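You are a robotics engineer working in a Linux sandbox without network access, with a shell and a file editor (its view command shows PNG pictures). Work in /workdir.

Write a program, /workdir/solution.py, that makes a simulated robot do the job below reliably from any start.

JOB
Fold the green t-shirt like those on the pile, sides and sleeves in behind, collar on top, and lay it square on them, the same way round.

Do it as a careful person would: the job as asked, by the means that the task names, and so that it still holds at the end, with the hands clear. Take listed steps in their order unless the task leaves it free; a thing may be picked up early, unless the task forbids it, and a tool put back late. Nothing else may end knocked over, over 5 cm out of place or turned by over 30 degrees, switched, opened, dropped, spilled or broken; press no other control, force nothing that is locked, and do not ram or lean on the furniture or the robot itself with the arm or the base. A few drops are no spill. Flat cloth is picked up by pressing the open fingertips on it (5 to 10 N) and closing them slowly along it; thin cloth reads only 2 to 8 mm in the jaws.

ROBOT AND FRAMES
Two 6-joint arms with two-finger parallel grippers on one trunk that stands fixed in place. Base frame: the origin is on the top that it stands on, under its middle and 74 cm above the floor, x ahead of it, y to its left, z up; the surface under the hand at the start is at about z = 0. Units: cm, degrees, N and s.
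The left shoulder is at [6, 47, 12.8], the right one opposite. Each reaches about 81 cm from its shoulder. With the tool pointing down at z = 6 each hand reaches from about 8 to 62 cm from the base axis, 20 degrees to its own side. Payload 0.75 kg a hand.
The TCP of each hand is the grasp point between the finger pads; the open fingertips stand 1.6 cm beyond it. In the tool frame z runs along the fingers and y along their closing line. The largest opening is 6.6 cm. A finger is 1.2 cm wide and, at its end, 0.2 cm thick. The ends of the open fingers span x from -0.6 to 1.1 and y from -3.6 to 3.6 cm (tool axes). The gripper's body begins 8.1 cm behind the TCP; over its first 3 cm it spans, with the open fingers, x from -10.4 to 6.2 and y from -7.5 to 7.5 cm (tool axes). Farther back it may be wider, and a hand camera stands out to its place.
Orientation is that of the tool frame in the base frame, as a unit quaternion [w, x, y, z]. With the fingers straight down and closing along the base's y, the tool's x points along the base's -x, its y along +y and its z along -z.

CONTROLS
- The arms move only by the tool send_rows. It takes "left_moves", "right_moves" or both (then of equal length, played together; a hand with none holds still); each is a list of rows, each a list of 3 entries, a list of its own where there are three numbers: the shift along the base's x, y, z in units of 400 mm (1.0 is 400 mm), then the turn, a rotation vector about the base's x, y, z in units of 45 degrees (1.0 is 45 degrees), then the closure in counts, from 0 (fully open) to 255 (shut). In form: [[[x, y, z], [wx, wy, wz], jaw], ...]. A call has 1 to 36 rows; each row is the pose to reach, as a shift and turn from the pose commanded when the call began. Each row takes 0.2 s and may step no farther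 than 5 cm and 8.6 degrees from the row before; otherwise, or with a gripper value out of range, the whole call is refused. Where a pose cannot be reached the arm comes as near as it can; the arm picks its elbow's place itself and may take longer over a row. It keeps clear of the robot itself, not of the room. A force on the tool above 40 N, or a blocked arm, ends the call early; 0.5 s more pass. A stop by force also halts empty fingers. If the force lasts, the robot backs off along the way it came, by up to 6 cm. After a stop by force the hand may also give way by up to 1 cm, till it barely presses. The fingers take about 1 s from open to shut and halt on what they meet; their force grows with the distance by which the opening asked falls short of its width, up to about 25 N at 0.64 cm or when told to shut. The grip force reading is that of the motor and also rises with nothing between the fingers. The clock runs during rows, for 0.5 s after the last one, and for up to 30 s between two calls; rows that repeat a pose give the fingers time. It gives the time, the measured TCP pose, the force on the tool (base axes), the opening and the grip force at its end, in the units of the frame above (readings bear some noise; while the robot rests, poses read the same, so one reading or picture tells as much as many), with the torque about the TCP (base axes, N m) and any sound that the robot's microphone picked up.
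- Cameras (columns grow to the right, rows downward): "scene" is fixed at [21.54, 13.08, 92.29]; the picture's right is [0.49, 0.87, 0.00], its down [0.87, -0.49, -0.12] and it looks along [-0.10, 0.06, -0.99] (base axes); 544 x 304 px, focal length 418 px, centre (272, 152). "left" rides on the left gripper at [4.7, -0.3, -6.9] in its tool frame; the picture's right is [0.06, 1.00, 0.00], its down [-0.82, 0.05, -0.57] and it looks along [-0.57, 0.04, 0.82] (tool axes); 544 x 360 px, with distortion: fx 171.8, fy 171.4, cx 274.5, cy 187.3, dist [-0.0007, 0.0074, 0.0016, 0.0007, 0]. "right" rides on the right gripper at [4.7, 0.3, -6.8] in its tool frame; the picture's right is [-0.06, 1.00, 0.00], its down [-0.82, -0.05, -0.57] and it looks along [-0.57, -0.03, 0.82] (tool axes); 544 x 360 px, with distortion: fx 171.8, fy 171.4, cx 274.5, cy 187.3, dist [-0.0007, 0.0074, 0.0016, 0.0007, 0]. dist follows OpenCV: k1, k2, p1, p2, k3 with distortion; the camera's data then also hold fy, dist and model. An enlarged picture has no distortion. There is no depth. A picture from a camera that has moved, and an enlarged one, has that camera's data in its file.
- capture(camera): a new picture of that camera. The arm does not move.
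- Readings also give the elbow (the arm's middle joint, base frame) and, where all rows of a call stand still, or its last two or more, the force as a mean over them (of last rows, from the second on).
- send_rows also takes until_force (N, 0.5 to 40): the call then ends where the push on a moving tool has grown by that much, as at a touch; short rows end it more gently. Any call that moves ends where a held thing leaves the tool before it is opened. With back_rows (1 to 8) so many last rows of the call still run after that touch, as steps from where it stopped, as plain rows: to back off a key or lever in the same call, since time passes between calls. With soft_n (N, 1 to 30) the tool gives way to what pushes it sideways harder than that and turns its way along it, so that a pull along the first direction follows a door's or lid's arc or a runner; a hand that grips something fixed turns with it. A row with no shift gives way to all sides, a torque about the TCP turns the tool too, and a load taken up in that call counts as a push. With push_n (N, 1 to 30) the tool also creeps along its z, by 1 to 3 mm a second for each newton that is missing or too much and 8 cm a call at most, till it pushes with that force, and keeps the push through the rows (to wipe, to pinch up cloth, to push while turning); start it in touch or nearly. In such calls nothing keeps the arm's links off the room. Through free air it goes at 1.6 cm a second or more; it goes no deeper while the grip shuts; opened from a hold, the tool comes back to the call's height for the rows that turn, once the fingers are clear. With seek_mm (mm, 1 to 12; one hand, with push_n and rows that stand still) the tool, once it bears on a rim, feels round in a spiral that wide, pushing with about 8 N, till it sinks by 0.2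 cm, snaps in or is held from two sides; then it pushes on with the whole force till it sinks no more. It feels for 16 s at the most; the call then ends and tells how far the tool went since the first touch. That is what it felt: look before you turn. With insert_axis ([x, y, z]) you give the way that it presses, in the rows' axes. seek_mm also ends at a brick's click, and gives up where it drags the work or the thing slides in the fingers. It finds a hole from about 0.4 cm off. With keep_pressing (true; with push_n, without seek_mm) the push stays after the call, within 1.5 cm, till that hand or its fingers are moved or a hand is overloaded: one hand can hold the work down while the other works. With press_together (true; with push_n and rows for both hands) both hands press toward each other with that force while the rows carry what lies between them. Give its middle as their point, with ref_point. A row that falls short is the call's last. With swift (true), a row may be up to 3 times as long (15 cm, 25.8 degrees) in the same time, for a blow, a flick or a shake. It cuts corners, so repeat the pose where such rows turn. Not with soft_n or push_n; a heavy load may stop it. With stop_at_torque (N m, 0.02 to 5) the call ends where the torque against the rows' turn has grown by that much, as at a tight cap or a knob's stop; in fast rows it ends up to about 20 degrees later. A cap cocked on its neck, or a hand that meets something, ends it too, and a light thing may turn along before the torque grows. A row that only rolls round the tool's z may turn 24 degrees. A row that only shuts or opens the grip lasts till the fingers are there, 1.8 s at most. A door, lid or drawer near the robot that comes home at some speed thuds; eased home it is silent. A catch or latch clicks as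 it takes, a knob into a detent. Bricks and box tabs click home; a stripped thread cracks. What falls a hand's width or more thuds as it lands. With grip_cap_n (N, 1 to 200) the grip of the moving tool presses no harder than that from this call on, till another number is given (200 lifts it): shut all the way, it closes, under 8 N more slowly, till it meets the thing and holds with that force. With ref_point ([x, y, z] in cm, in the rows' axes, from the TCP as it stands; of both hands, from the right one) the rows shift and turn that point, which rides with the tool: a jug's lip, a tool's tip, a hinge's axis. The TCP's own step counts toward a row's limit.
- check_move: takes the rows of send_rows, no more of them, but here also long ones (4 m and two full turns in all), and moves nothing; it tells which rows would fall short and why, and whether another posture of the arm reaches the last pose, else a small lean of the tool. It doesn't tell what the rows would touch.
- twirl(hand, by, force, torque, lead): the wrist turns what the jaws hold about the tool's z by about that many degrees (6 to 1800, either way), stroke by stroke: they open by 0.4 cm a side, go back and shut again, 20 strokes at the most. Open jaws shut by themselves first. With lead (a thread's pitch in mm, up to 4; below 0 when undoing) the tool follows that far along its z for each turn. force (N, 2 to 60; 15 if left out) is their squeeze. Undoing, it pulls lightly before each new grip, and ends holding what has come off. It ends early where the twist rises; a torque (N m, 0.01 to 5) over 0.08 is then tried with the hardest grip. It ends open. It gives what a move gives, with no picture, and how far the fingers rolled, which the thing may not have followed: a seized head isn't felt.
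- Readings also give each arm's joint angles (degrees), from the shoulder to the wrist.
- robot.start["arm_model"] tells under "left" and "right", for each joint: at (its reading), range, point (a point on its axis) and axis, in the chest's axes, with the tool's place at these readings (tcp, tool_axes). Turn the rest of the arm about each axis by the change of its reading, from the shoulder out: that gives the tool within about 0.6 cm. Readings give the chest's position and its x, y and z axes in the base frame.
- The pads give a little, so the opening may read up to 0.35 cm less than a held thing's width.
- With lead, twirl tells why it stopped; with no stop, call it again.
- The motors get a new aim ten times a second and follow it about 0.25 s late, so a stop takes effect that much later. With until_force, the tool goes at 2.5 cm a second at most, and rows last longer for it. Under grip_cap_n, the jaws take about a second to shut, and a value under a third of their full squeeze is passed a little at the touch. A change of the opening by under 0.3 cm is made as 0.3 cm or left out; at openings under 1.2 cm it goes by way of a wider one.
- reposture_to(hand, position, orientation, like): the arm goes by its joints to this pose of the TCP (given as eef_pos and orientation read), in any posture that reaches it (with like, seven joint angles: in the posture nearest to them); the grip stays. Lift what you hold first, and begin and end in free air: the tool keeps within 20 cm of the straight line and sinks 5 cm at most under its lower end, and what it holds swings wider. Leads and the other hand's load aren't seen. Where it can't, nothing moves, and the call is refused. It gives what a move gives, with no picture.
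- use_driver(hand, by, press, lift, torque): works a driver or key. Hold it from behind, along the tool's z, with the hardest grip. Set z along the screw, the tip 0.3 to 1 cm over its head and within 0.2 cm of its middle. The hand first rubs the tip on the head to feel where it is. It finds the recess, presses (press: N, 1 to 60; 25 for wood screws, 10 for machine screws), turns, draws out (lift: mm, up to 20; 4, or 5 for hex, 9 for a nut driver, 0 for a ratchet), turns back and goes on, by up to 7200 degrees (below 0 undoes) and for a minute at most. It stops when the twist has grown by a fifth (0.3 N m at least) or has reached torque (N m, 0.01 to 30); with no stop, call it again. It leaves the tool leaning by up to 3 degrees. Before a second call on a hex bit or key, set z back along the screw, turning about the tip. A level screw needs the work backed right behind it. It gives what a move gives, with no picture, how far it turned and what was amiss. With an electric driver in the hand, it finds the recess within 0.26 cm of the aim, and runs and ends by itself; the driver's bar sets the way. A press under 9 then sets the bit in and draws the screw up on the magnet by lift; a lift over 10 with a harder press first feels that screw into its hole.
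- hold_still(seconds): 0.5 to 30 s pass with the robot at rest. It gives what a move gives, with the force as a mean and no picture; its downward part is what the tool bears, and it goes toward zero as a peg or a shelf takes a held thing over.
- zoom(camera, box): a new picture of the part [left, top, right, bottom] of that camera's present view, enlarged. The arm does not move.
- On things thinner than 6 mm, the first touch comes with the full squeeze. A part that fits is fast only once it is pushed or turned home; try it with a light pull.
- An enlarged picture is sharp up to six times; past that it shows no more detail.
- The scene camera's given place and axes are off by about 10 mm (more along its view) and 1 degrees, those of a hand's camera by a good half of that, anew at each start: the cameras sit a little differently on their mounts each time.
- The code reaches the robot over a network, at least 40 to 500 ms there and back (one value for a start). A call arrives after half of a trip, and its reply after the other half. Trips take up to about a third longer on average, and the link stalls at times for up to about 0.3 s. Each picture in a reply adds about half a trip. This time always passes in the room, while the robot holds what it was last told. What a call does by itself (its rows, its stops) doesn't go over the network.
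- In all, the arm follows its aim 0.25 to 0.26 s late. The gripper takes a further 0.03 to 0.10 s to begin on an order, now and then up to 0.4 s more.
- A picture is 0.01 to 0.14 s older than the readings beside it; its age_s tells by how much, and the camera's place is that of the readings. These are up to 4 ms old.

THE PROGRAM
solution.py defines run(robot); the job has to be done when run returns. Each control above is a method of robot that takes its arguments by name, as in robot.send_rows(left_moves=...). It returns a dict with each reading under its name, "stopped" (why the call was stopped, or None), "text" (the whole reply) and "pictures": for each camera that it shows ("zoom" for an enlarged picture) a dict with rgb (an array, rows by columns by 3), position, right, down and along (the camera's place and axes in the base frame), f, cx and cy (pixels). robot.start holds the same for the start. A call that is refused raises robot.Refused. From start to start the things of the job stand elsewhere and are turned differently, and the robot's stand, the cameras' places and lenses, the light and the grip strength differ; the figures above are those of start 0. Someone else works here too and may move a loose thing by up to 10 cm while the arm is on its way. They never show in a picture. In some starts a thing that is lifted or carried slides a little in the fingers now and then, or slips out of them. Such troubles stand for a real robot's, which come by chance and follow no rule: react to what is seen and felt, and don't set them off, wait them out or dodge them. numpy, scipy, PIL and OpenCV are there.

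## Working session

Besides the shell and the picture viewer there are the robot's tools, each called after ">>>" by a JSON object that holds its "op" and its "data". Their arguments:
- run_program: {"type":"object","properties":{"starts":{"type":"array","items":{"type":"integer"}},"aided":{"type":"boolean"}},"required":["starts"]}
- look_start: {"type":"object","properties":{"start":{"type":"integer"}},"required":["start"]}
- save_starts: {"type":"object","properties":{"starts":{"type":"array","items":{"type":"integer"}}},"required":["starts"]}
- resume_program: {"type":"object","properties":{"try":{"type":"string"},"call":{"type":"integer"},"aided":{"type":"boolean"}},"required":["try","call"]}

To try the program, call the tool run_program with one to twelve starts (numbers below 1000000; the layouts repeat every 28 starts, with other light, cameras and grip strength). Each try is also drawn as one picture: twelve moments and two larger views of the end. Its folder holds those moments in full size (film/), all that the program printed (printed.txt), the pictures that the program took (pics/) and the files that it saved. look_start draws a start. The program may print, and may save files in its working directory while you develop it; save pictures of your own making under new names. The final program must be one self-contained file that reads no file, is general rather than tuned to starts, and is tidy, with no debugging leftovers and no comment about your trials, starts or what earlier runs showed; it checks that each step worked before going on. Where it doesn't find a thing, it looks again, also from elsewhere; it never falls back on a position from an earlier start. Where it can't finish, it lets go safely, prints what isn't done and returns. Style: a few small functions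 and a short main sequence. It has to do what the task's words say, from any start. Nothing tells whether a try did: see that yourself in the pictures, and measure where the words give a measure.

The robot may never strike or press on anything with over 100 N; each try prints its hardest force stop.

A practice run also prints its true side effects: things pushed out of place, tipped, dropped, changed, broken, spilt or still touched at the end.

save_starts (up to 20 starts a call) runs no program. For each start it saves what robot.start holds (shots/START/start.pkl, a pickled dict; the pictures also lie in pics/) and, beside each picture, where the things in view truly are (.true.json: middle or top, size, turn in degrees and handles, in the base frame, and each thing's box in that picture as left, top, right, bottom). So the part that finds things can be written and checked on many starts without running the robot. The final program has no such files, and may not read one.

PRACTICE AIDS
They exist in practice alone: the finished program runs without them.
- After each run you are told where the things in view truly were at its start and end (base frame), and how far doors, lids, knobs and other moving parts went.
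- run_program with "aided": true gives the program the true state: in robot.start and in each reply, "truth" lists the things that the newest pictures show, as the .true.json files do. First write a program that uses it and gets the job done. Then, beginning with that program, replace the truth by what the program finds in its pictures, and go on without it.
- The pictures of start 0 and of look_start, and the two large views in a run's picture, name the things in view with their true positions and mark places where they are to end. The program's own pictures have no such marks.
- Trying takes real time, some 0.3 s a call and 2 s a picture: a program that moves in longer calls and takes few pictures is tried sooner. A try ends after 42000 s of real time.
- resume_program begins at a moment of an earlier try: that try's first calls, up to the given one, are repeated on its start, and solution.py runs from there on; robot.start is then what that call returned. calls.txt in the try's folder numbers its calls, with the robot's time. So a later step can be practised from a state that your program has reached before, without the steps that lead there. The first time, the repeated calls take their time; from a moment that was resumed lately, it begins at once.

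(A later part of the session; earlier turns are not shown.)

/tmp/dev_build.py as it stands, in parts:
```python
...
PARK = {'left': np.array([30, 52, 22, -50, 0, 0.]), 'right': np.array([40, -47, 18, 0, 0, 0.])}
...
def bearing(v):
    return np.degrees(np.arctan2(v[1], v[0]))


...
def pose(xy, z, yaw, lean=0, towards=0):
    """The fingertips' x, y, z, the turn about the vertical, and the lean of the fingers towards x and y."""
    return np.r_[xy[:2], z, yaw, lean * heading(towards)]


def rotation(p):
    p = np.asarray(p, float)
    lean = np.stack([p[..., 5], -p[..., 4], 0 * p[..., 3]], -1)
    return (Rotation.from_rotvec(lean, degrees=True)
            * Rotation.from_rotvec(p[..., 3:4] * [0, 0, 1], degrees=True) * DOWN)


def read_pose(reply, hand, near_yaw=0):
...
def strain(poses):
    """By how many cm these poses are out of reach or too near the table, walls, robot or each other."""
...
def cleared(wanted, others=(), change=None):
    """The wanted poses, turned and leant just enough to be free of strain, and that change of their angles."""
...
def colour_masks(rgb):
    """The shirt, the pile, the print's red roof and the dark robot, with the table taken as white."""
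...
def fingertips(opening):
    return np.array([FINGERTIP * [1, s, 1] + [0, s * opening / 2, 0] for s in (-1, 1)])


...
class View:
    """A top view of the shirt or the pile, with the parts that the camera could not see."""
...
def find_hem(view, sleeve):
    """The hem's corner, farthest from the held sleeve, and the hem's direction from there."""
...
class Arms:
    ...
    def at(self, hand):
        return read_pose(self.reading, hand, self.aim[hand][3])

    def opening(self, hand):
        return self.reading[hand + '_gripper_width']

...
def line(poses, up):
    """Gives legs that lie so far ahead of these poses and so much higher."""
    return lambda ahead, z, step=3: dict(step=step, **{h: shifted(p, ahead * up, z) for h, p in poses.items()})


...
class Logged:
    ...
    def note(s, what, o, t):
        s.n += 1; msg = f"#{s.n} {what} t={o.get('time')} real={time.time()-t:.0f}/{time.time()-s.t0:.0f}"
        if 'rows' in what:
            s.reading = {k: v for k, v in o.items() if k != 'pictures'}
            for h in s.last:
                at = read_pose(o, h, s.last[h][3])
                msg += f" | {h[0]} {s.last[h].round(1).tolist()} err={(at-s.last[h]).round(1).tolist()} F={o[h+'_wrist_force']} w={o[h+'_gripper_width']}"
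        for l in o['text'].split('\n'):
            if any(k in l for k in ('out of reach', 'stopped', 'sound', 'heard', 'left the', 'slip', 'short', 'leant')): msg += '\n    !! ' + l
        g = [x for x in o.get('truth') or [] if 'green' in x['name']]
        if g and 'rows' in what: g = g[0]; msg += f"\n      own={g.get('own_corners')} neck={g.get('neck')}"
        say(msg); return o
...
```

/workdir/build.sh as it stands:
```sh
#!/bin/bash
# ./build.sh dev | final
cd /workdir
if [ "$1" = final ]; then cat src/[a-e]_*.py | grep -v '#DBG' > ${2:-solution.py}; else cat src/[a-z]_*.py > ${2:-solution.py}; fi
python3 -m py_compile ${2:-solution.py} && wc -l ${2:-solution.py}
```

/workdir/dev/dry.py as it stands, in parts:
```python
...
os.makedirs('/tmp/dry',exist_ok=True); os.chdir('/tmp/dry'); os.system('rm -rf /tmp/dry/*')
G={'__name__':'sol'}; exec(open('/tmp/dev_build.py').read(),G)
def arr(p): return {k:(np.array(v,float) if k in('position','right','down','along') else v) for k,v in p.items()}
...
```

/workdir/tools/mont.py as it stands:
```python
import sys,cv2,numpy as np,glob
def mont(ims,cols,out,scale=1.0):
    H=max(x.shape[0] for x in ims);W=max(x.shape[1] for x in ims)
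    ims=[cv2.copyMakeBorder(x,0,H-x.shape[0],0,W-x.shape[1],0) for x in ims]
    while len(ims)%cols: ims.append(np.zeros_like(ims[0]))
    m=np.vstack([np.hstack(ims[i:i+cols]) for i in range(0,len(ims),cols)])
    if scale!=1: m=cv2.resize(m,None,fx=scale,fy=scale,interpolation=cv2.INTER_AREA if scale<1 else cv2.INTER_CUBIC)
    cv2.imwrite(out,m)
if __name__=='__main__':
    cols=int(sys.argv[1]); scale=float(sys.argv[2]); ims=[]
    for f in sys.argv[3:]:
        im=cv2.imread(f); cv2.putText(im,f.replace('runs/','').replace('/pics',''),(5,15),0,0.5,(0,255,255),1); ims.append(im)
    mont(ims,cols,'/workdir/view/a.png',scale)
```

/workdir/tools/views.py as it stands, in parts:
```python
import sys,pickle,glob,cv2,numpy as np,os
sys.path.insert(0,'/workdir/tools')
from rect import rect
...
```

View /tmp/a.png

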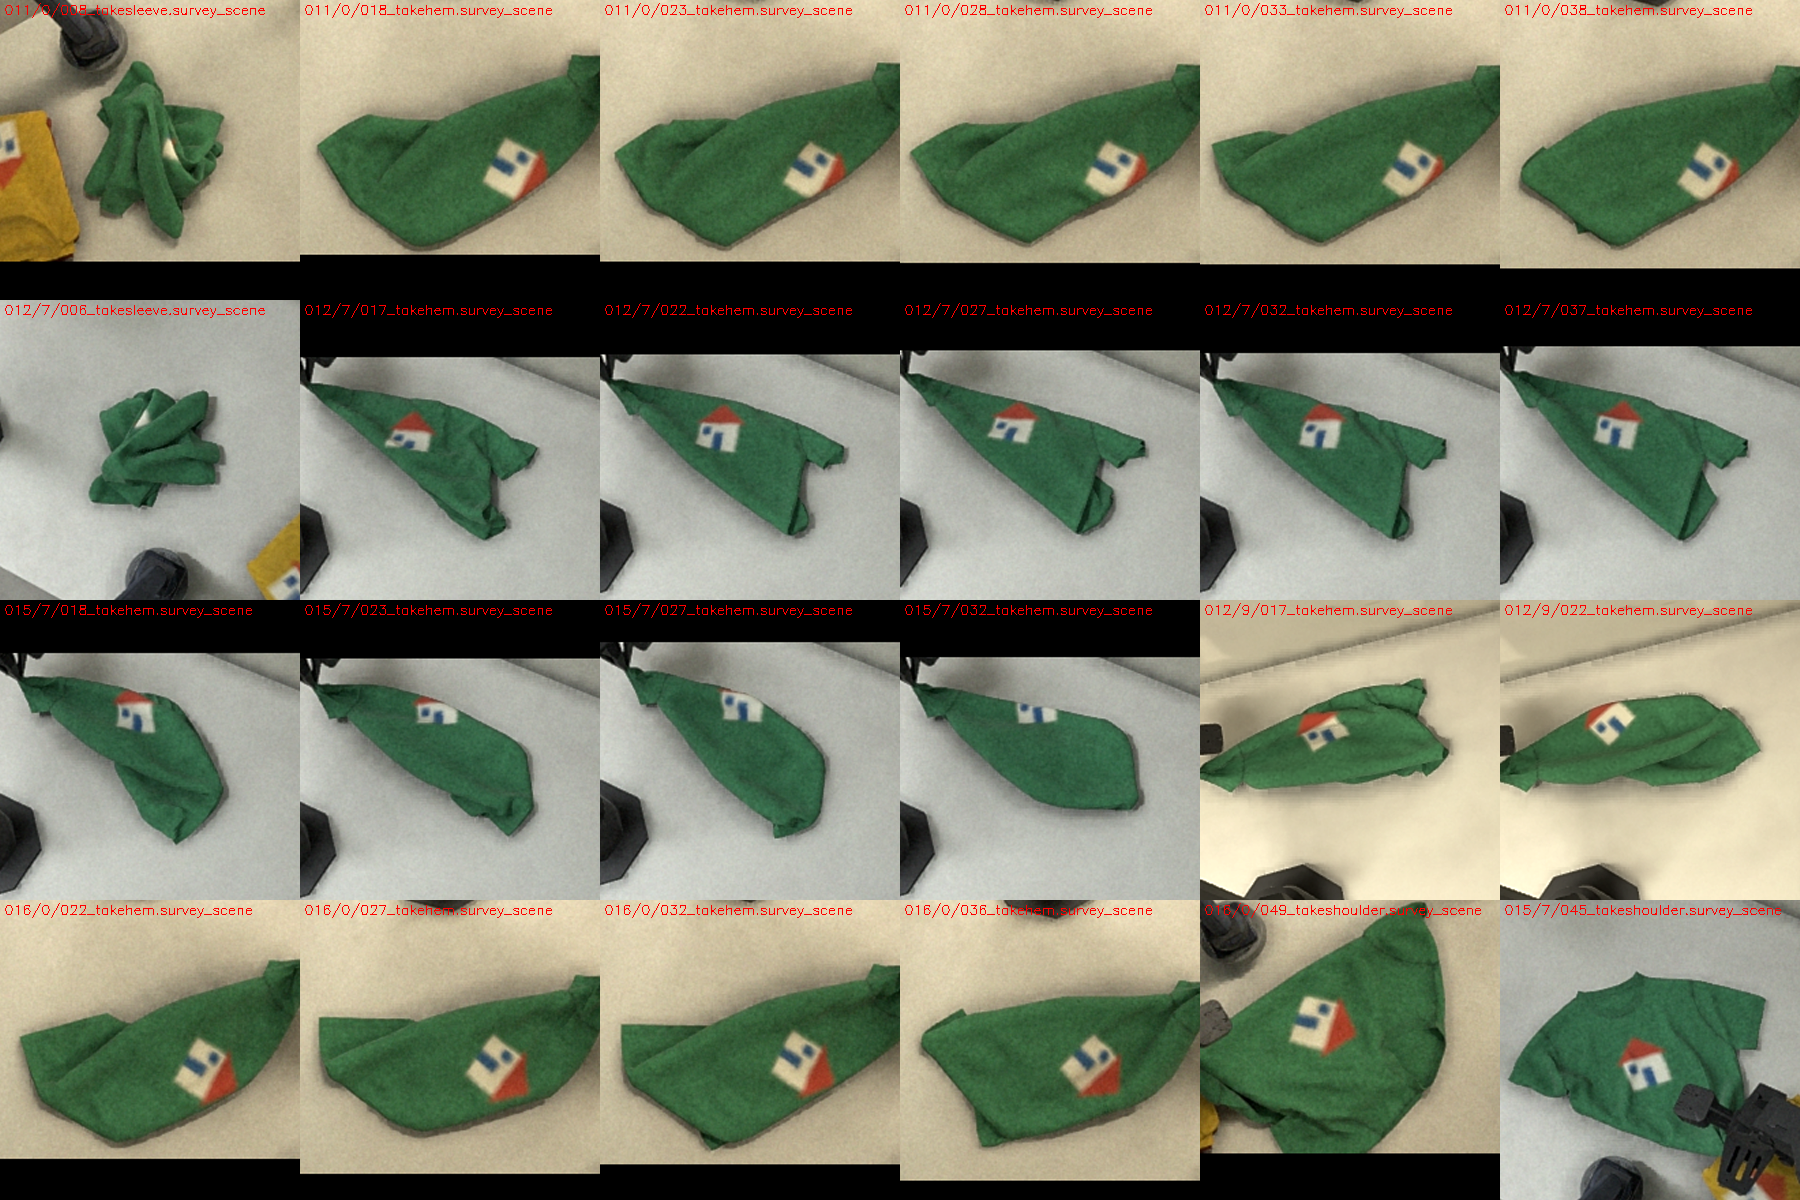

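View /tmp/b.png

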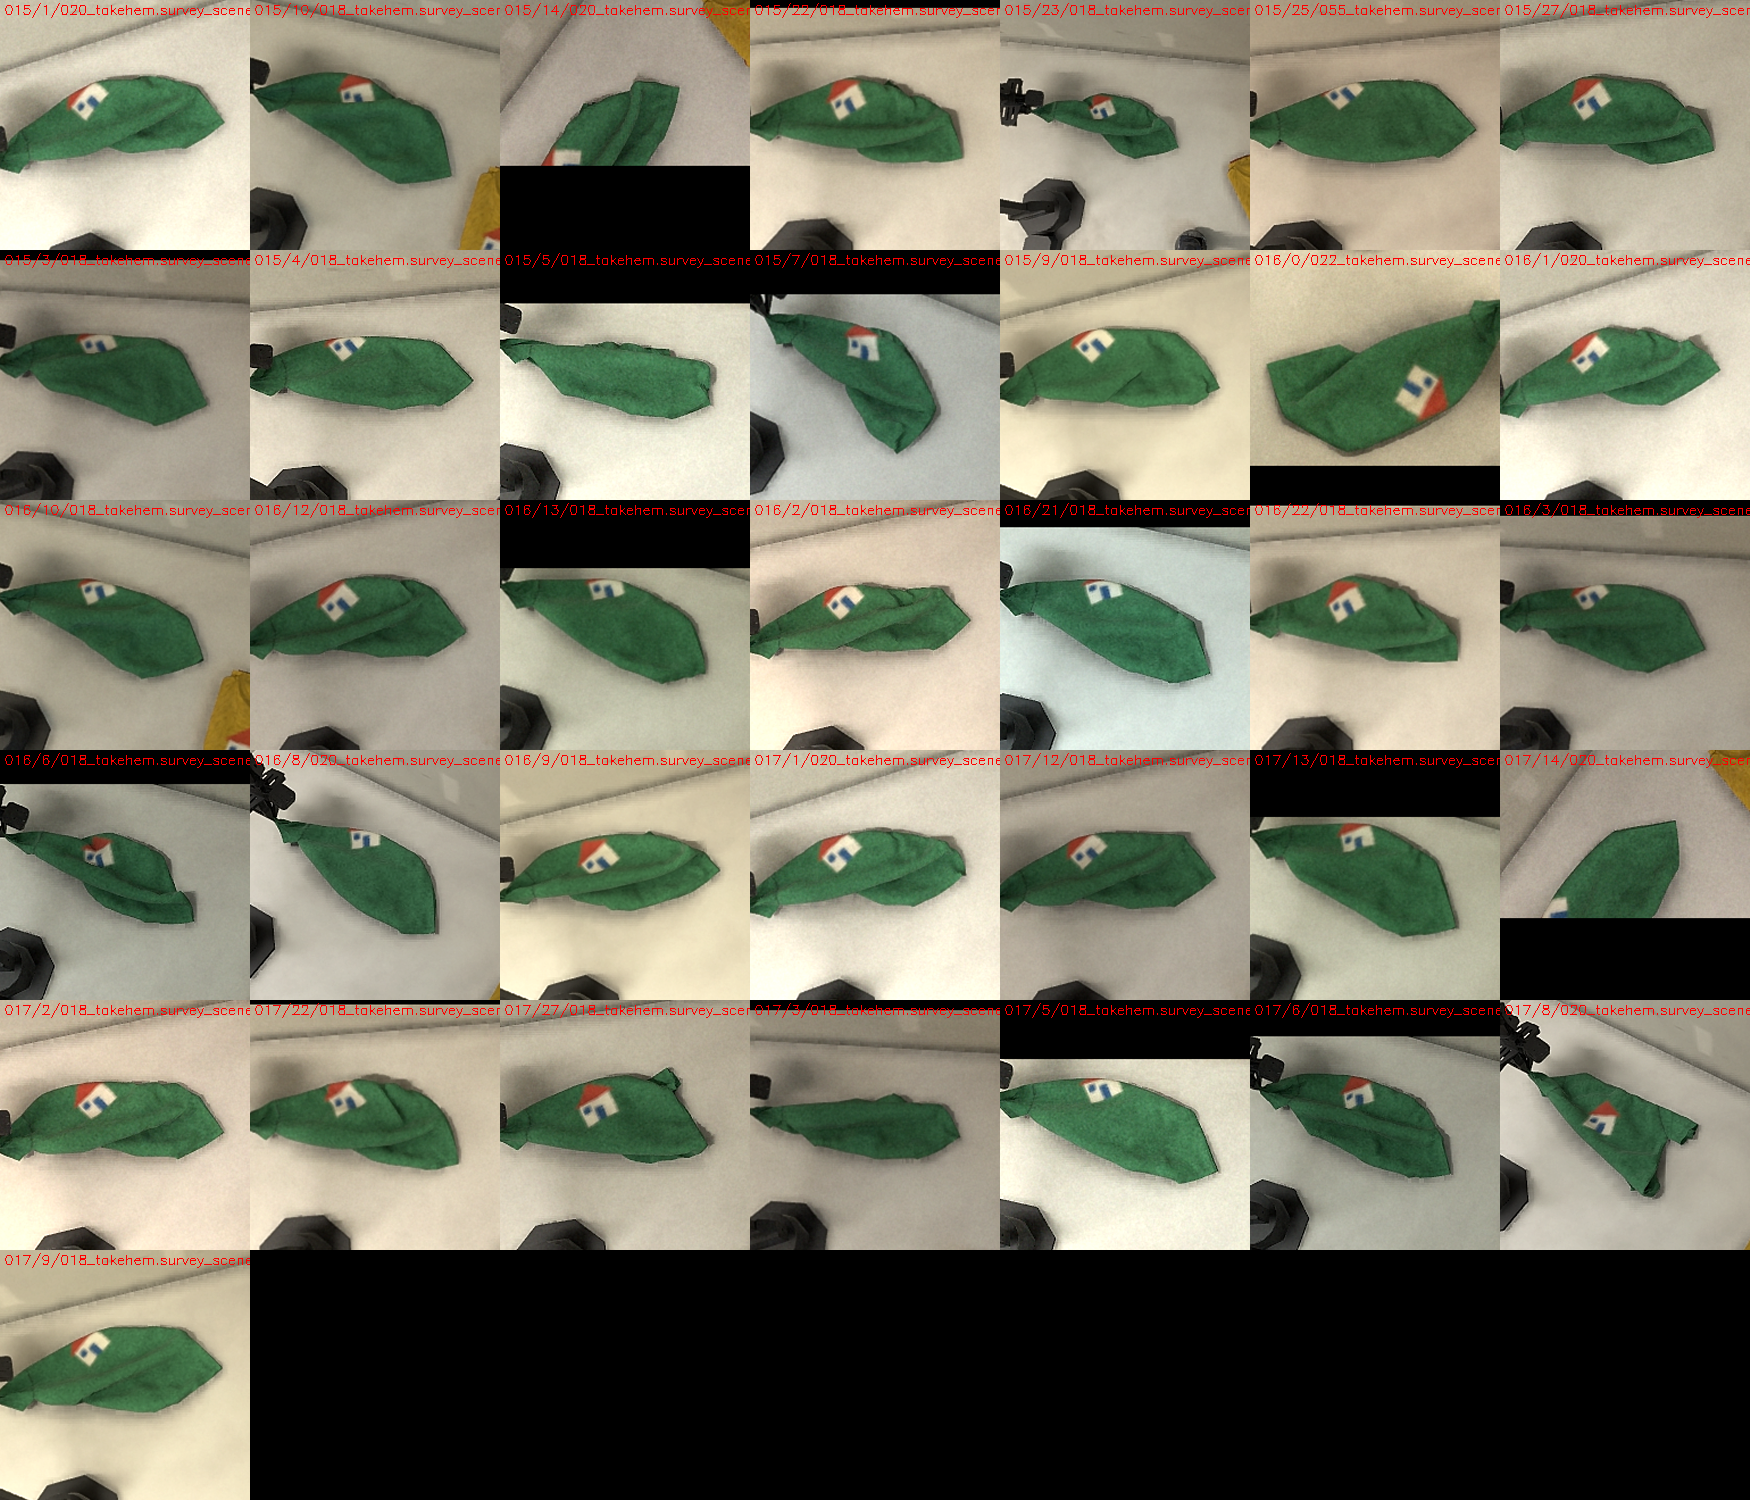

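```bash
cd /workdir; ls dev; cat > dev/t_hem.py <<'EOF'
import sys,pickle,glob,cv2,numpy as np,importlib.util
sys.path.insert(0,'/workdir/tools')
from mont import mont
spec=importlib.util.spec_from_file_location('s','/tmp/dev_build.py'); S=importlib.util.module_from_spec(spec); spec.loader.exec_module(S)
ims=[]
for f in sys.argv[3:]:
    d=pickle.load(open(f,'rb')); p=dict(d['pic']); p.update(S.colour_masks(p['rgb']))
    if 'scene' not in f:
        h=f.split('_')[-1][:-4]; at=S.read_pose(d['reading'],h); p['tips']=at[:3]+S.rotation(at).apply(S.fingertips(d['reading'][h+'_gripper_width']))
    v=S.View(p); L=S.read_pose(d['reading'],'left')[:2]
    g=[x for x in d['truth'] or [] if 'green' in x['name']]
    oc=np.array(g[0]['own_corners']) if g else None
    S.find_hem.last=None
    try: r=S.find_hem(v,L); res='ok'
    except S.Failed as e: r=None; res=str(e)[-8:]
    top=np.dstack([v.layer_rgb(c) if 0 else cv2.remap(p['rgb'][...,c].astype(np.float32),*(np.clip(q,-9,1e4).astype(np.float32) for q in v.pixels),cv2.INTER_CUBIC) for c in (2,1,0)])
    top=np.clip(top*1.4,0,255).astype(np.uint8); top=np.ascontiguousarray(top)
    px=lambda q: tuple(int(round(c)) for c in ((np.array(q[:2])-S.ORIGIN)/S.CELL)[::-1])
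    if oc is not None:
        for q,c in zip(oc,[(255,0,0),(0,0,255),(0,255,255),(255,0,255)]): cv2.circle(top,px(q),3,c,-1)
    if r: cv2.line(top,px(r[0]),px(r[0]+9*r[1]),(255,255,255),1)
    top=top[::-1,::-1][20:200,30:280]; top=cv2.resize(np.ascontiguousarray(top),None,fx=1.2,fy=1.2)
    name=f.split('runs/')[-1].replace('_start','/').split('_')[0]
    cv2.putText(top,name+' '+res,(4,14),0,.45,(0,0,255),1); ims.append(top)
    print(name,res,None if S.find_hem.last is None else np.round(S.find_hem.last,1).tolist(), None if oc is None else ('B',oc[1].tolist(),'len',round(np.linalg.norm(oc[1][:2]-L),1),'A',oc[0].tolist(),'slB',oc[2].tolist()))
mont(ims,int(sys.argv[2]),sys.argv[1])
EOF
./build.sh dev /tmp/dev_build.py; python3 dev/t_hem.py /tmp/a.png 5 runs/011_start0/*takehem.survey_scene.pkl runs/012_start7/*takehem.survey_scene.pkl runs/015_start7/*takehem.survey_scene.pkl runs/012_start9/*takehem.survey_scene.pkl  runs/016_start0/*takehem.survey_scene.pkl runs/017_start{8,27,3,9,5}/*takehem.survey_scene.pkl runs/015_start5/*takehem.survey_scene.pkl
```

```text
__pycache__
dry.py
fitbase.py
fitbase2.py
fitbase3.py
lib.py
mock.py
mock8.py
mock9.py
solution009.py
t_find.py
t_hem.py
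t_reg.py
t_reg2.py
t_reg3.py
t_strip.py
vis.py
883 /tmp/dev_build.py
011/0/018 ok [48.3, 89.9, 0.1, 92.5] ('B', [26.2, 11.0, 0.2], 'len', np.float64(49.3), 'A', [46.7, 24.7, 0.6], 'slB', [43.6, 17.7, 0.1])
011/0/023 ok [49.5, 91.7, 0.1, 92.7] ('B', [25.9, 10.6, 0.2], 'len', np.float64(50.0), 'A', [42.6, 23.2, 2.2], 'slB', [42.1, 16.3, 0.1])
011/0/028 ok [49.9, 87.3, 0.1, 90.1] ('B', [25.2, 10.1, 0.2], 'len', np.float64(50.5), 'A', [40.7, 23.0, 2.5], 'slB', [39.8, 15.9, 0.1])
011/0/033 lie flat [49.6, 81.5, 0.6, 77.9] ('B', [24.4, 11.1, 0.2], 'len', np.float64(49.9), 'A', [39.7, 23.0, 2.3], 'slB', [40.2, 14.9, 0.1])
011/0/038 lie flat [49.5, 76.0, 0.7, 102.1] ('B', [27.5, 15.0, 0.2], 'len', np.float64(45.3), 'A', [38.1, 23.3, 2.4], 'slB', [40.6, 14.0, 0.1])
012/7/017 lie flat [48.2, 56.1, 0.9, 109.8] ('B', [25.8, 13.9, 0.2], 'len', np.float64(46.9), 'A', [40.6, 28.6, 0.3], 'slB', [46.4, 13.6, 0.1])
012/7/022 lie flat [48.2, 62.7, 0.9, 100.5] ('B', [30.7, 15.7, 0.1], 'len', np.float64(44.2), 'A', [41.0, 26.6, 0.7], 'slB', [43.9, 12.4, 0.1])
012/7/027 lie flat [48.9, 80.5, 0.7, 141.3] ('B', [33.2, 13.1, 0.2], 'len', np.float64(46.4), 'A', [36.8, 23.4, 2.9], 'slB', [45.3, 11.0, 0.1])
012/7/032 lie flat [48.1, 59.7, 0.7, 89.4] ('B', [29.3, 15.4, 0.2], 'len', np.float64(44.3), 'A', [38.0, 24.7, 1.8], 'slB', [44.7, 12.6, 0.1])
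012/7/037 lie flat [48.2, 91.7, 1.0, 146.0] ('B', [30.1, 14.9, 0.2], 'len', np.float64(44.7), 'A', [37.2, 24.8, 0.9], 'slB', [44.1, 11.4, 0.1])
015/7/018 lie flat [45.9, 152.8, 0.1, 164.6] ('B', [22.6, 16.5, 0.2], 'len', np.float64(45.2), 'A', [39.4, 26.7, 1.5], 'slB', [39.7, 20.9, 0.1])
015/7/023 lie flat [48.8, 128.5, 0.9, 160.2] ('B', [27.5, 10.8, 0.2], 'len', np.float64(49.1), 'A', [40.0, 24.1, 2.5], 'slB', [43.5, 18.6, 0.1])
015/7/027 lie flat [47.6, 125.2, 0.4, 136.0] ('B', [21.4, 17.1, 0.2], 'len', np.float64(44.9), 'A', [35.2, 23.9, 1.8], 'slB', [38.4, 18.4, 0.1])
015/7/032 ok [49.4, 85.5, 0.5, 119.0] ('B', [33.5, 13.4, 0.2], 'len', np.float64(45.7), 'A', [37.6, 23.8, 0.6], 'slB', [41.7, 13.9, 0.1])
012/9/017 lie flat [50.3, 84.1, 1.0, 109.7] ('B', [27.6, 17.1, 0.2], 'len', np.float64(43.3), 'A', [37.4, 29.6, 0.2], 'slB', [46.8, 13.7, 0.1])
012/9/022 ok [53.4, 98.4, 0.1, 111.5] ('B', [29.5, 8.4, 0.2], 'len', np.float64(51.3), 'A', [37.9, 27.1, 2.5], 'slB', [37.8, 18.8, 0.1])
016/0/022 lie flat [46.9, 142.4, 0.1, 168.4] ('B', [25.7, 14.0, 0.2], 'len', np.float64(46.8), 'A', [41.6, 26.8, 1.3], 'slB', [41.5, 20.1, 0.1])
016/0/027 lie flat [47.5, 132.5, 1.3, 130.8] ('B', [20.6, 15.8, 0.2], 'len', np.float64(46.7), 'A', [42.4, 23.9, 2.0], 'slB', [35.3, 20.0, 0.1])
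016/0/032 lie flat [47.6, 126.8, 0.3, 156.0] ('B', [23.3, 15.0, 0.2], 'len', np.float64(46.4), 'A', [45.5, 24.8, 1.5], 'slB', [39.8, 17.5, 0.1])
016/0/036 ok [47.1, 79.8, 0.5, 95.7] ('B', [22.2, 21.8, 0.2], 'len', np.float64(40.4), 'A', [37.2, 23.2, 1.9], 'slB', [36.4, 17.2, 0.1])
017/8/020 y hidden None ('B', [28.2, 17.2, 0.1], 'len', np.float64(42.9), 'A', [43.5, 25.3, 0.6], 'slB', [45.2, 13.6, 0.1])
017/8/027 lie flat [47.6, 54.4, 0.6, 92.2] ('B', [23.0, 18.6, 0.1], 'len', np.float64(43.2), 'A', [36.1, 22.6, 3.2], 'slB', [37.0, 15.6, 0.1])
017/8/032 ok [50.5, 101.7, 0.2, 148.7] ('B', [32.7, 9.2, 0.2], 'len', np.float64(50.2), 'A', [35.0, 22.3, 0.8], 'slB', [43.6, 10.9, 0.1])
017/27/018 lie flat [47.6, 75.3, 0.5, 98.5] ('B', [28.5, 17.2, 0.2], 'len', np.float64(42.7), 'A', [36.1, 26.8, 2.0], 'slB', [42.8, 16.7, 0.1])
017/27/023 lie flat [48.4, 66.1, 0.6, 82.5] ('B', [24.0, 18.2, 0.2], 'len', np.float64(43.3), 'A', [33.5, 26.0, 2.9], 'slB', [38.5, 20.9, 0.1])
017/27/028 ok [49.3, 78.0, 0.3, 69.8] ('B', [23.6, 10.9, 0.2], 'len', np.float64(50.0), 'A', [37.9, 24.0, 2.6], 'slB', [36.7, 19.3, 0.2])
017/3/018 ok [51.9, 98.2, 0.1, 126.8] ('B', [35.0, 7.8, 0.2], 'len', np.float64(51.6), 'A', [38.4, 28.5, 1.5], 'slB', [40.4, 21.5, 0.5])
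017/9/018 ok [54.8, 88.7, 0.1, 115.2] ('B', [32.4, 6.4, 0.2], 'len', np.float64(53.1), 'A', [38.0, 25.9, 1.2], 'slB', [42.4, 22.8, 0.1])
017/5/018 ok [55.1, 91.0, 0.2, 122.3] ('B', [33.5, 4.5, 0.8], 'len', np.float64(55.0), 'A', [42.8, 24.8, 1.9], 'slB', [40.1, 20.5, 0.1])
015/5/018 ok [51.2, 115.1, 0.1, 123.4] ('B', [35.7, 11.2, 0.1], 'len', np.float64(47.6), 'A', [39.8, 30.3, 0.5], 'slB', [41.1, 20.9, 0.1])
```

View /tmp/a.png

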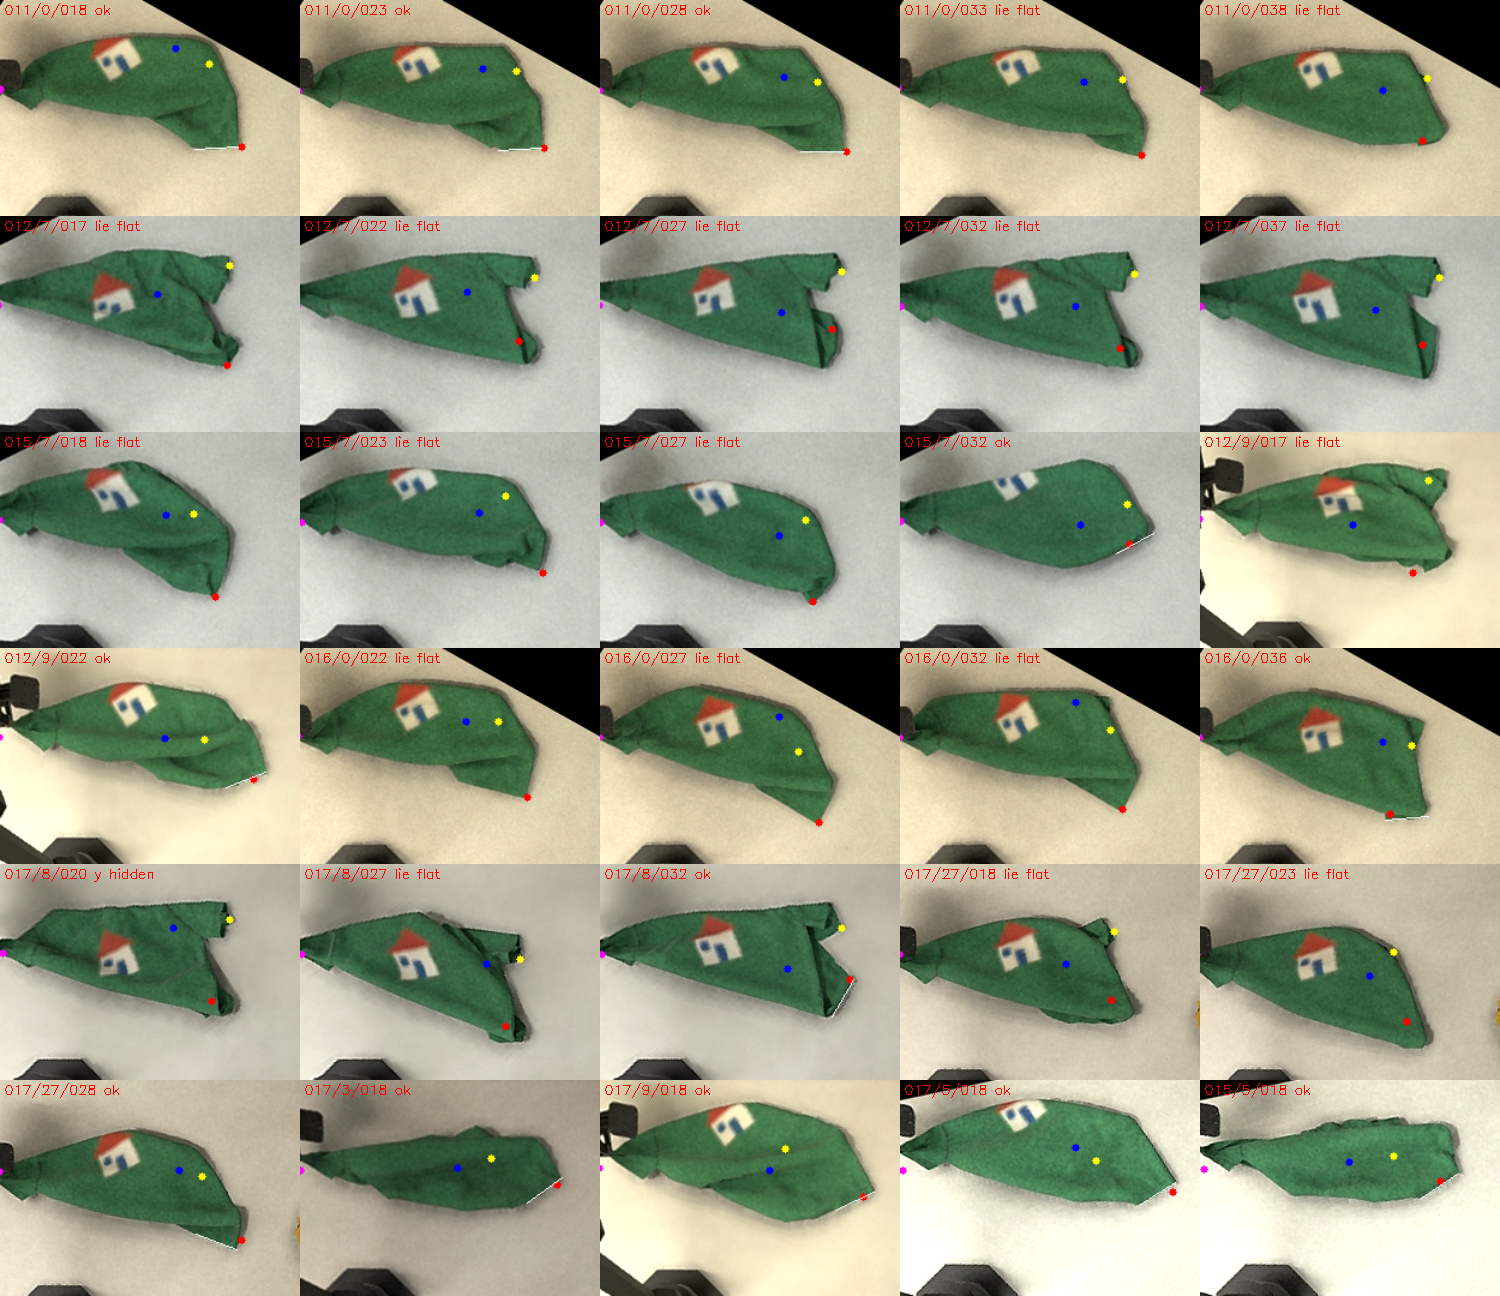

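```bash
cd /workdir; cat dev/dry.py; cat > /tmp/t1.py <<'EOF'
import importlib.util,numpy as np
spec=importlib.util.spec_from_file_location('s','/tmp/dev_build.py'); S=importlib.util.module_from_spec(spec); spec.loader.exec_module(S)
for twist in (0,-60,60):
  ch=None
  for *p,yaw in ((24,10,39,-40),(30,14,62,twist-60),(35,-7,61,twist-60),(36.5,6.5,51,twist-70),(38,27,38.5,twist-80),(38,47,20.5,twist/2-90),(38,59,3.4,-90)):
    r,ch=S.cleared({'left':S.pose(p,p[2],yaw)},{'right':S.PARK['right']},ch); q=r['left']; print(twist,q.round(0), 'lean',np.hypot(*q[4:]).round(0),'to',S.bearing(q[4:]).round(0),S.strain(r).max().round(1))
EOF
python3 /tmp/t1.py; grep -A1 -E '^#(14|15|16|17) ' runs/017_start{3,8}/log.txt | cut -c1-260; grep -A1 'layinline' runs/017_start8/log.txt | cut -c1-230
```

```text
"""Dry run of the dev build against a kinematic stand-in."""
import sys,os,pickle,glob,json; sys.path.insert(0,'/workdir/dev')
import lib, numpy as np
from mock import Mock
os.makedirs('/tmp/dry',exist_ok=True); os.chdir('/tmp/dry'); os.system('rm -rf /tmp/dry/*')
G={'__name__':'sol'}; exec(open('/tmp/dev_build.py').read(),G)
def arr(p): return {k:(np.array(v,float) if k in('position','right','down','along') else v) for k,v in p.items()}
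class M(Mock):
    def __init__(s,i,rec):
        super().__init__(i); s.rec=rec; s.w={h:6.6 for h in lib.HANDS}; s.i=i
    def reply(s,**k):
        o=super().reply(**k); o['stopped']=None
        for h in lib.HANDS: o[h+'_gripper_width']=s.w[h]
        return o
    def send_rows(s,**k):
        for h in lib.HANDS:
            if k.get(h+'_moves'): s.w[h]=max(0.7,6.6*(1-k[h+'_moves'][-1][2]/255))
        json.dumps(k); return super().send_rows(**k)
    def check_move(s,**k): json.dumps(k); return s.reply()
    def capture(s,camera):
        s.t+=.4; f=sys._getframe(); names=[]; thing=None
        while f: names.append(f.f_code.co_name); thing=thing or f.f_locals.get('thing'); f=f.f_back
        p=s.start['pictures'][camera]
        for fn,nm in(('take_hem','line'),('take_shoulder','diag'),('lay_on_pile','strip'),('fold_on_pile','strip'),('fold_by_shoulders','strip'),('fold_by_middle','strip')):
            if camera=='scene' and fn in names and thing=='shirt': p=pickle.load(open(glob.glob(f'/workdir/runs/{s.rec}/*_{nm}_scene.pkl')[0],'rb'))['pic']
        return s.reply(pictures={camera:arr(p)})
G['mount_error']=lambda *a:np.zeros(3)
G['register']=lambda view,picture,expected,search:(np.zeros(2),1.0)
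_fs=G['fold_sides']; last={}
def fs(arms,cells):
    _fs(arms,cells); up=G['heading'](G['STRIP_BEARING']); ac=G['left_of'](up); clear=(cells@ac).max()+3
    c=np.array([G['STRIP_X'],max(G['STRIP_Y'],(clear-G['STRIP_X']*ac[0])/ac[1])]); last['s']=G['Oblong'](c+21.5*up+10.5*ac,up,47,21,0)
G['fold_sides']=fs; G['find_folded']=lambda v:last['s']
def fc(v):
    o=last['s']; f=sys._getframe(); names=[]
    while f: names.append(f.f_code.co_name); f=f.f_back
    if 'lay_on_pile' in names: o=o._replace(middle=o.middle-10*o.up,length=23.5)
    return o,{h:o.middle+(o.length/2-1.5)*o.up+k*8.2*G['left_of'](o.up) for h,k in(('left',1),('right',-1))}
G['find_corners']=fc; G0=dict(G)
import time
G['View'].require=lambda *a:None
for i in map(int,sys.argv[1].split(',')):
    G.update(G0); G.update(eval(sys.argv[2]) if len(sys.argv)>2 else {}); t=time.process_time(); os.makedirs(f'/tmp/dry/start{i}',exist_ok=True); os.chdir(f'/tmp/dry/start{i}')
    m=M(i,'009_start2'); G['run'](m); print(i,'sim time',round(m.t),'cpu',round(time.process_time()-t,1)); sys.stdout.flush(); os.system('grep -E "^(DROPS|FAILED)" log.txt')
    W={}
    for v,st,row,ch in G['STRAINS']:
        if v>W.get(st,[0.5])[0]: W[st]=(round(v,1),{h[0]:p.round().astype(int).tolist() for h,p in row.items()})
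    for st in W: print('    ',st,*W[st])
    G['STRAINS'].clear()
0 [ 24.  10.  39. -40.   7. -13.] lean 15.0 to -64.0 0.0
0 [ 30.  14.  62. -60.  43. -59.] lean 73.0 to -54.0 0.0
0 [ 35.  -7.  61. -60.  49. -91.] lean 104.0 to -62.0 0.0
0 [ 36.   6.  51. -70.  28. -52.] lean 59.0 to -62.0 0.0
0 [ 38.  27.  38. -80.   4.  -8.] lean 9.0 to -62.0 0.0
0 [ 38.  47.  20. -90.   0.   0.] lean 0.0 to 0.0 0.0
0 [ 38.  59.   3. -90.   0.   0.] lean 0.0 to 0.0 0.0
-60 [ 24.  10.  39. -40.   7. -13.] lean 15.0 to -64.0 0.0
-60 [  30.   14.   62. -120.   43.  -59.] lean 73.0 to -54.0 0.0
-60 [  35.   -7.   61. -120.   49.  -91.] lean 104.0 to -62.0 0.0
-60 [  36.    6.   51. -130.   28.  -52.] lean 59.0 to -62.0 0.0
-60 [  38.   27.   38. -140.    4.   -8.] lean 9.0 to -62.0 0.0
-60 [  38.   47.   20. -120.    0.    0.] lean 0.0 to 0.0 0.0
-60 [ 38.  59.   3. -90.   0.   0.] lean 0.0 to 0.0 0.0
60 [ 24.  10.  39. -40.   7. -13.] lean 15.0 to -64.0 0.0
60 [ 30.  14.  62.   0.  43. -59.] lean 73.0 to -54.0 0.0
60 [ 35.  -7.  61.  -0.  49. -91.] lean 104.0 to -62.0 0.0
60 [ 36.   6.  51. -10.  28. -52.] lean 59.0 to -62.0 0.0
60 [ 38.  27.  38. -20.   4.  -8.] lean 9.0 to -62.0 0.0
60 [ 38.  47.  20. -60.   0.   0.] lean 0.0 to 0.0 0.0
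60 [ 38.  59.   3. -90.   0.   0.] lean 0.0 to 0.0 0.0
runs/017_start3/log.txt:#14 takesleeve.pinch rows=8 t=18.7 real=293/349 | l [7.9, 15.7, 0.9, 11.8, 0.1, 0.1] err=[0.0, -0.2, -0.5, 0.1, 0.2, -0.6] F=[-0.1, -1.5, 10.5] w=0.36
runs/017_start3/log.txt-      own=[[23.2, 13.9, 0.6], [18.2, 15.8, 0.2], [23.3, 20.5, 0.1], [6.2, 15.7, 2.1]] neck=[15.7, 22.4, 0.2]
--
runs/017_start3/log.txt:#15 takehem.layinline rows=12 t=22.1 real=190/539 | l [24.0, 10.0, 39.0, -40.0, 6.6, -13.6] err=[0.3, -0.4, -1.4, 0.5, -0.8, 2.5] F=[1.9, -5.1, 3.3] w=0.36
runs/017_start3/log.txt-      own=[[22.3, 13.7, 1.6], [18.2, 15.6, 0.2], [23.4, 20.2, 0.1], [22.8, 11.3, 38.9]] neck=[22.2, 10.6, 14.2]
runs/017_start3/log.txt:#16 takehem.layinline rows=36 t=30.4 real=268/808 | l [38.0, 28.7, 37.0, -80.8, 2.6, -3.7] err=[0.1, -0.1, -0.2, -0.3, -1.7, -0.9] F=[6.9, -3.3, 3.7] w=0.34
runs/017_start3/log.txt-      own=[[39.4, 21.1, 1.1], [32.1, 5.7, 0.2], [40.9, 16.7, 0.1], [38.1, 30.6, 38.4]] neck=[37.8, 25.4, 12.6]
runs/017_start3/log.txt:#17 takehem.layinline rows=11 t=33.4 real=122/931 | l [38.0, 59.0, 3.4, -90.0, 0.0, 0.0] err=[-0.4, 0.4, 0.7, 0.0, -0.9, -1.4] F=[-0.6, -1.4, 2.1] w=0.34
runs/017_start3/log.txt-      own=[[38.4, 28.5, 1.5], [35.0, 7.8, 0.2], [40.4, 21.5, 0.5], [37.9, 61.3, 5.8]] neck=[37.0, 36.7, 0.2]
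--
runs/017_start8/log.txt:#14 cap left t=None real=1/45
runs/017_start8/log.txt-REG left 3 [0.6 1.9] 0.87
runs/017_start8/log.txt:#15 takesleeve.pinch rows=3 t=13.7 real=10/55 | l [10.9, 18.8, 1.0, -6.6, 0.0, 0.0] err=[-0.0, 0.0, 0.1, 0.1, 0.1, 0.1] F=[-0.2, -0.2, 2.7] w=6.61
runs/017_start8/log.txt-      own=[[24.8, 12.4, 0.6], [20.7, 15.8, 0.2], [27.0, 18.6, 0.1], [9.2, 20.8, 0.7]] neck=[20.5, 22.9, 0.2]
runs/017_start8/log.txt:#16 takesleeve.pinch rows=8 t=17.4 real=190/245 | l [10.9, 18.8, 1.1, -6.5, 0.1, 0.1] err=[-0.1, -0.3, -1.0, -0.1, -0.2, -0.6] F=[-0.4, 1.0, 9.0] w=0.41
runs/017_start8/log.txt-      own=[[24.8, 12.4, 0.6], [20.7, 15.8, 0.2], [27.0, 18.6, 0.1], [9.3, 19.8, 1.8]] neck=[20.5, 22.9, 0.2]
--
runs/017_start8/log.txt:#17 takehem.layinline rows=11 t=20.3 real=145/390 | l [24.0, 10.0, 39.0, -40.0, 6.5, -13.4] err=[0.1, -0.1, -1.2, 0.3, -0.6, 2.5] F=[-1.2, 2.4, -3.7] w=0.41
runs/017_start8/log.txt-      own=[[24.5, 13.5, 1.7], [20.7, 15.7, 0.2], [27.0, 18.4, 0.1], [23.1, 12.7, 39.0]] neck=[21.4, 11.1, 14.8]
#17 takehem.layinline rows=11 t=20.3 real=145/390 | l [24.0, 10.0, 39.0, -40.0, 6.5, -13.4] err=[0.1, -0.1, -1.2, 0.3, -0.6, 2.5] F=[-1.2, 2.4, -3.7] w=0.41
      own=[[24.5, 13.5, 1.7], [20.7, 15.7, 0.2], [27.0, 18.4, 0.1], [23.1, 12.7, 39.0]] neck=[21.4, 11.1, 14.8]
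#18 takehem.layinline rows=36 t=28.4 real=320/711 | l [38.0, 28.7, 37.0, -80.8, 2.6, -3.7] err=[0.4, -0.1, -0.1, 0.3, -1.2, -1.2] F=[3.4, -2.4, 2.2] w=0.38
      own=[[43.5, 24.1, 1.0], [32.8, 9.5, 0.2], [46.9, 12.9, 0.1], [38.4, 31.2, 38.3]] neck=[38.5, 31.6, 12.9]
#19 takehem.layinline rows=11 t=31.2 real=98/809 | l [38.0, 59.0, 3.4, -90.0, 0.0, 0.0] err=[-0.2, 0.0, 0.6, 0.0, -0.9, -1.5] F=[0.8, -0.5, 1.3] w=0.38
      own=[[43.5, 25.3, 0.6], [28.2, 17.2, 0.1], [45.2, 13.6, 0.1], [38.1, 60.7, 5.4]] neck=[41.9, 40.0, 0.2]
--
#23 takehem.layinline rows=23 t=39.0 real=190/1101 | l [30.0, 14.0, 62.0, -90.0, 45.9, -57.1] err=[0.5, -0.4, -0.8, -1.0, -1.3, 1.0] F=[1.1, -1.5, 1.9] w=0.38 | r [40.0, -47.0, 18.0, 0.0, 0.0, 0.0] err=[-0.1, 0.0, 0.2, -0.2, 0.5, 
      own=[[30.3, 9.7, 25.1], [27.2, 10.4, 8.6], [39.3, 13.9, 13.6], [31.1, 16.7, 59.8]] neck=[28.9, 17.4, 38.6]
#24 takehem.layinline rows=14 t=42.6 real=119/1220 | l [30.0, 14.0, 62.0, -90.0, 46.3, -56.8] err=[-0.3, 0.3, 0.0, 0.0, -0.3, -0.1] F=[-0.2, 1.0, -1.9] w=0.38
      own=[[29.9, 12.2, 25.6], [24.7, 18.7, 9.6], [38.8, 19.9, 14.6], [30.3, 17.4, 60.6]] neck=[27.3, 18.7, 39.5]
#25 takehem.layinline rows=36 t=50.7 real=342/1561 | l [38.0, 43.7, 23.5, -76.7, 0.0, 0.0] err=[0.1, 0.1, 0.1, 0.7, -0.6, -0.4] F=[4.6, -0.4, 1.0] w=0.38
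      own=[[36.1, 20.7, 2.3], [24.6, 14.6, 0.2], [36.8, 15.2, 0.1], [37.8, 45.9, 25.2]] neck=[40.6, 38.6, 0.9]
#26 takehem.layinline rows=6 t=52.5 real=71/1632 | l [38.0, 59.0, 3.4, -90.0, 0.0, 0.0] err=[-0.1, 0.2, 0.6, 0.8, 0.4, -1.1] F=[0.5, 0.4, 1.6] w=0.38
      own=[[36.1, 22.6, 3.2], [23.0, 18.6, 0.1], [37.0, 15.6, 0.1], [38.1, 60.9, 5.6]] neck=[41.3, 39.4, 0.2]
--
#28 takehem.layinline rows=23 t=58.0 real=191/1827 | l [30.0, 14.0, 62.0, -90.0, 45.9, -57.1] err=[0.3, -0.5, -0.9, -0.6, -0.7, 1.4] F=[-0.1, 1.6, -3.9] w=0.35 | r [40.0, -47.0, 18.0, 0.0, 0.0, 0.0] err=[-0.1, -0.0, 0.0, -0.2, 0.1
      own=[[28.3, 8.2, 24.9], [23.7, 11.5, 8.4], [37.7, 12.4, 13.1], [30.8, 16.7, 59.8]] neck=[27.5, 17.3, 38.7]
#29 takehem.layinline rows=14 t=61.6 real=124/1951 | l [30.0, 14.0, 62.0, -90.0, 46.3, -56.8] err=[-0.1, 0.3, -0.1, -0.2, -0.2, 0.3] F=[-0.6, 2.2, -5.1] w=0.35
      own=[[27.5, 16.5, 25.6], [27.0, 26.1, 10.4], [39.2, 18.4, 14.3], [30.4, 17.5, 60.5]] neck=[27.4, 19.4, 39.7]
#30 takehem.layinline rows=36 t=69.7 real=328/2279 | l [38.0, 37.0, 29.5, -62.5, 0.0, 0.0] err=[0.1, 0.2, 0.2, 0.5, 0.1, -0.1] F=[3.9, -1.5, 1.1] w=0.35
      own=[[34.6, 20.4, 0.9], [34.5, 8.1, 0.2], [44.1, 10.2, 0.1], [37.4, 39.4, 31.7]] neck=[35.6, 34.9, 5.3]
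#31 takehem.layinline rows=8 t=71.9 real=124/2403 | l [38.0, 59.0, 3.4, -90.0, 0.0, 0.0] err=[-0.3, 0.1, 0.8, 0.5, 1.0, -1.3] F=[0.2, -0.8, 2.0] w=0.35
      own=[[35.0, 22.3, 0.8], [32.7, 9.2, 0.2], [43.6, 10.9, 0.1], [38.0, 60.9, 6.0]] neck=[36.4, 37.8, 0.2]
```

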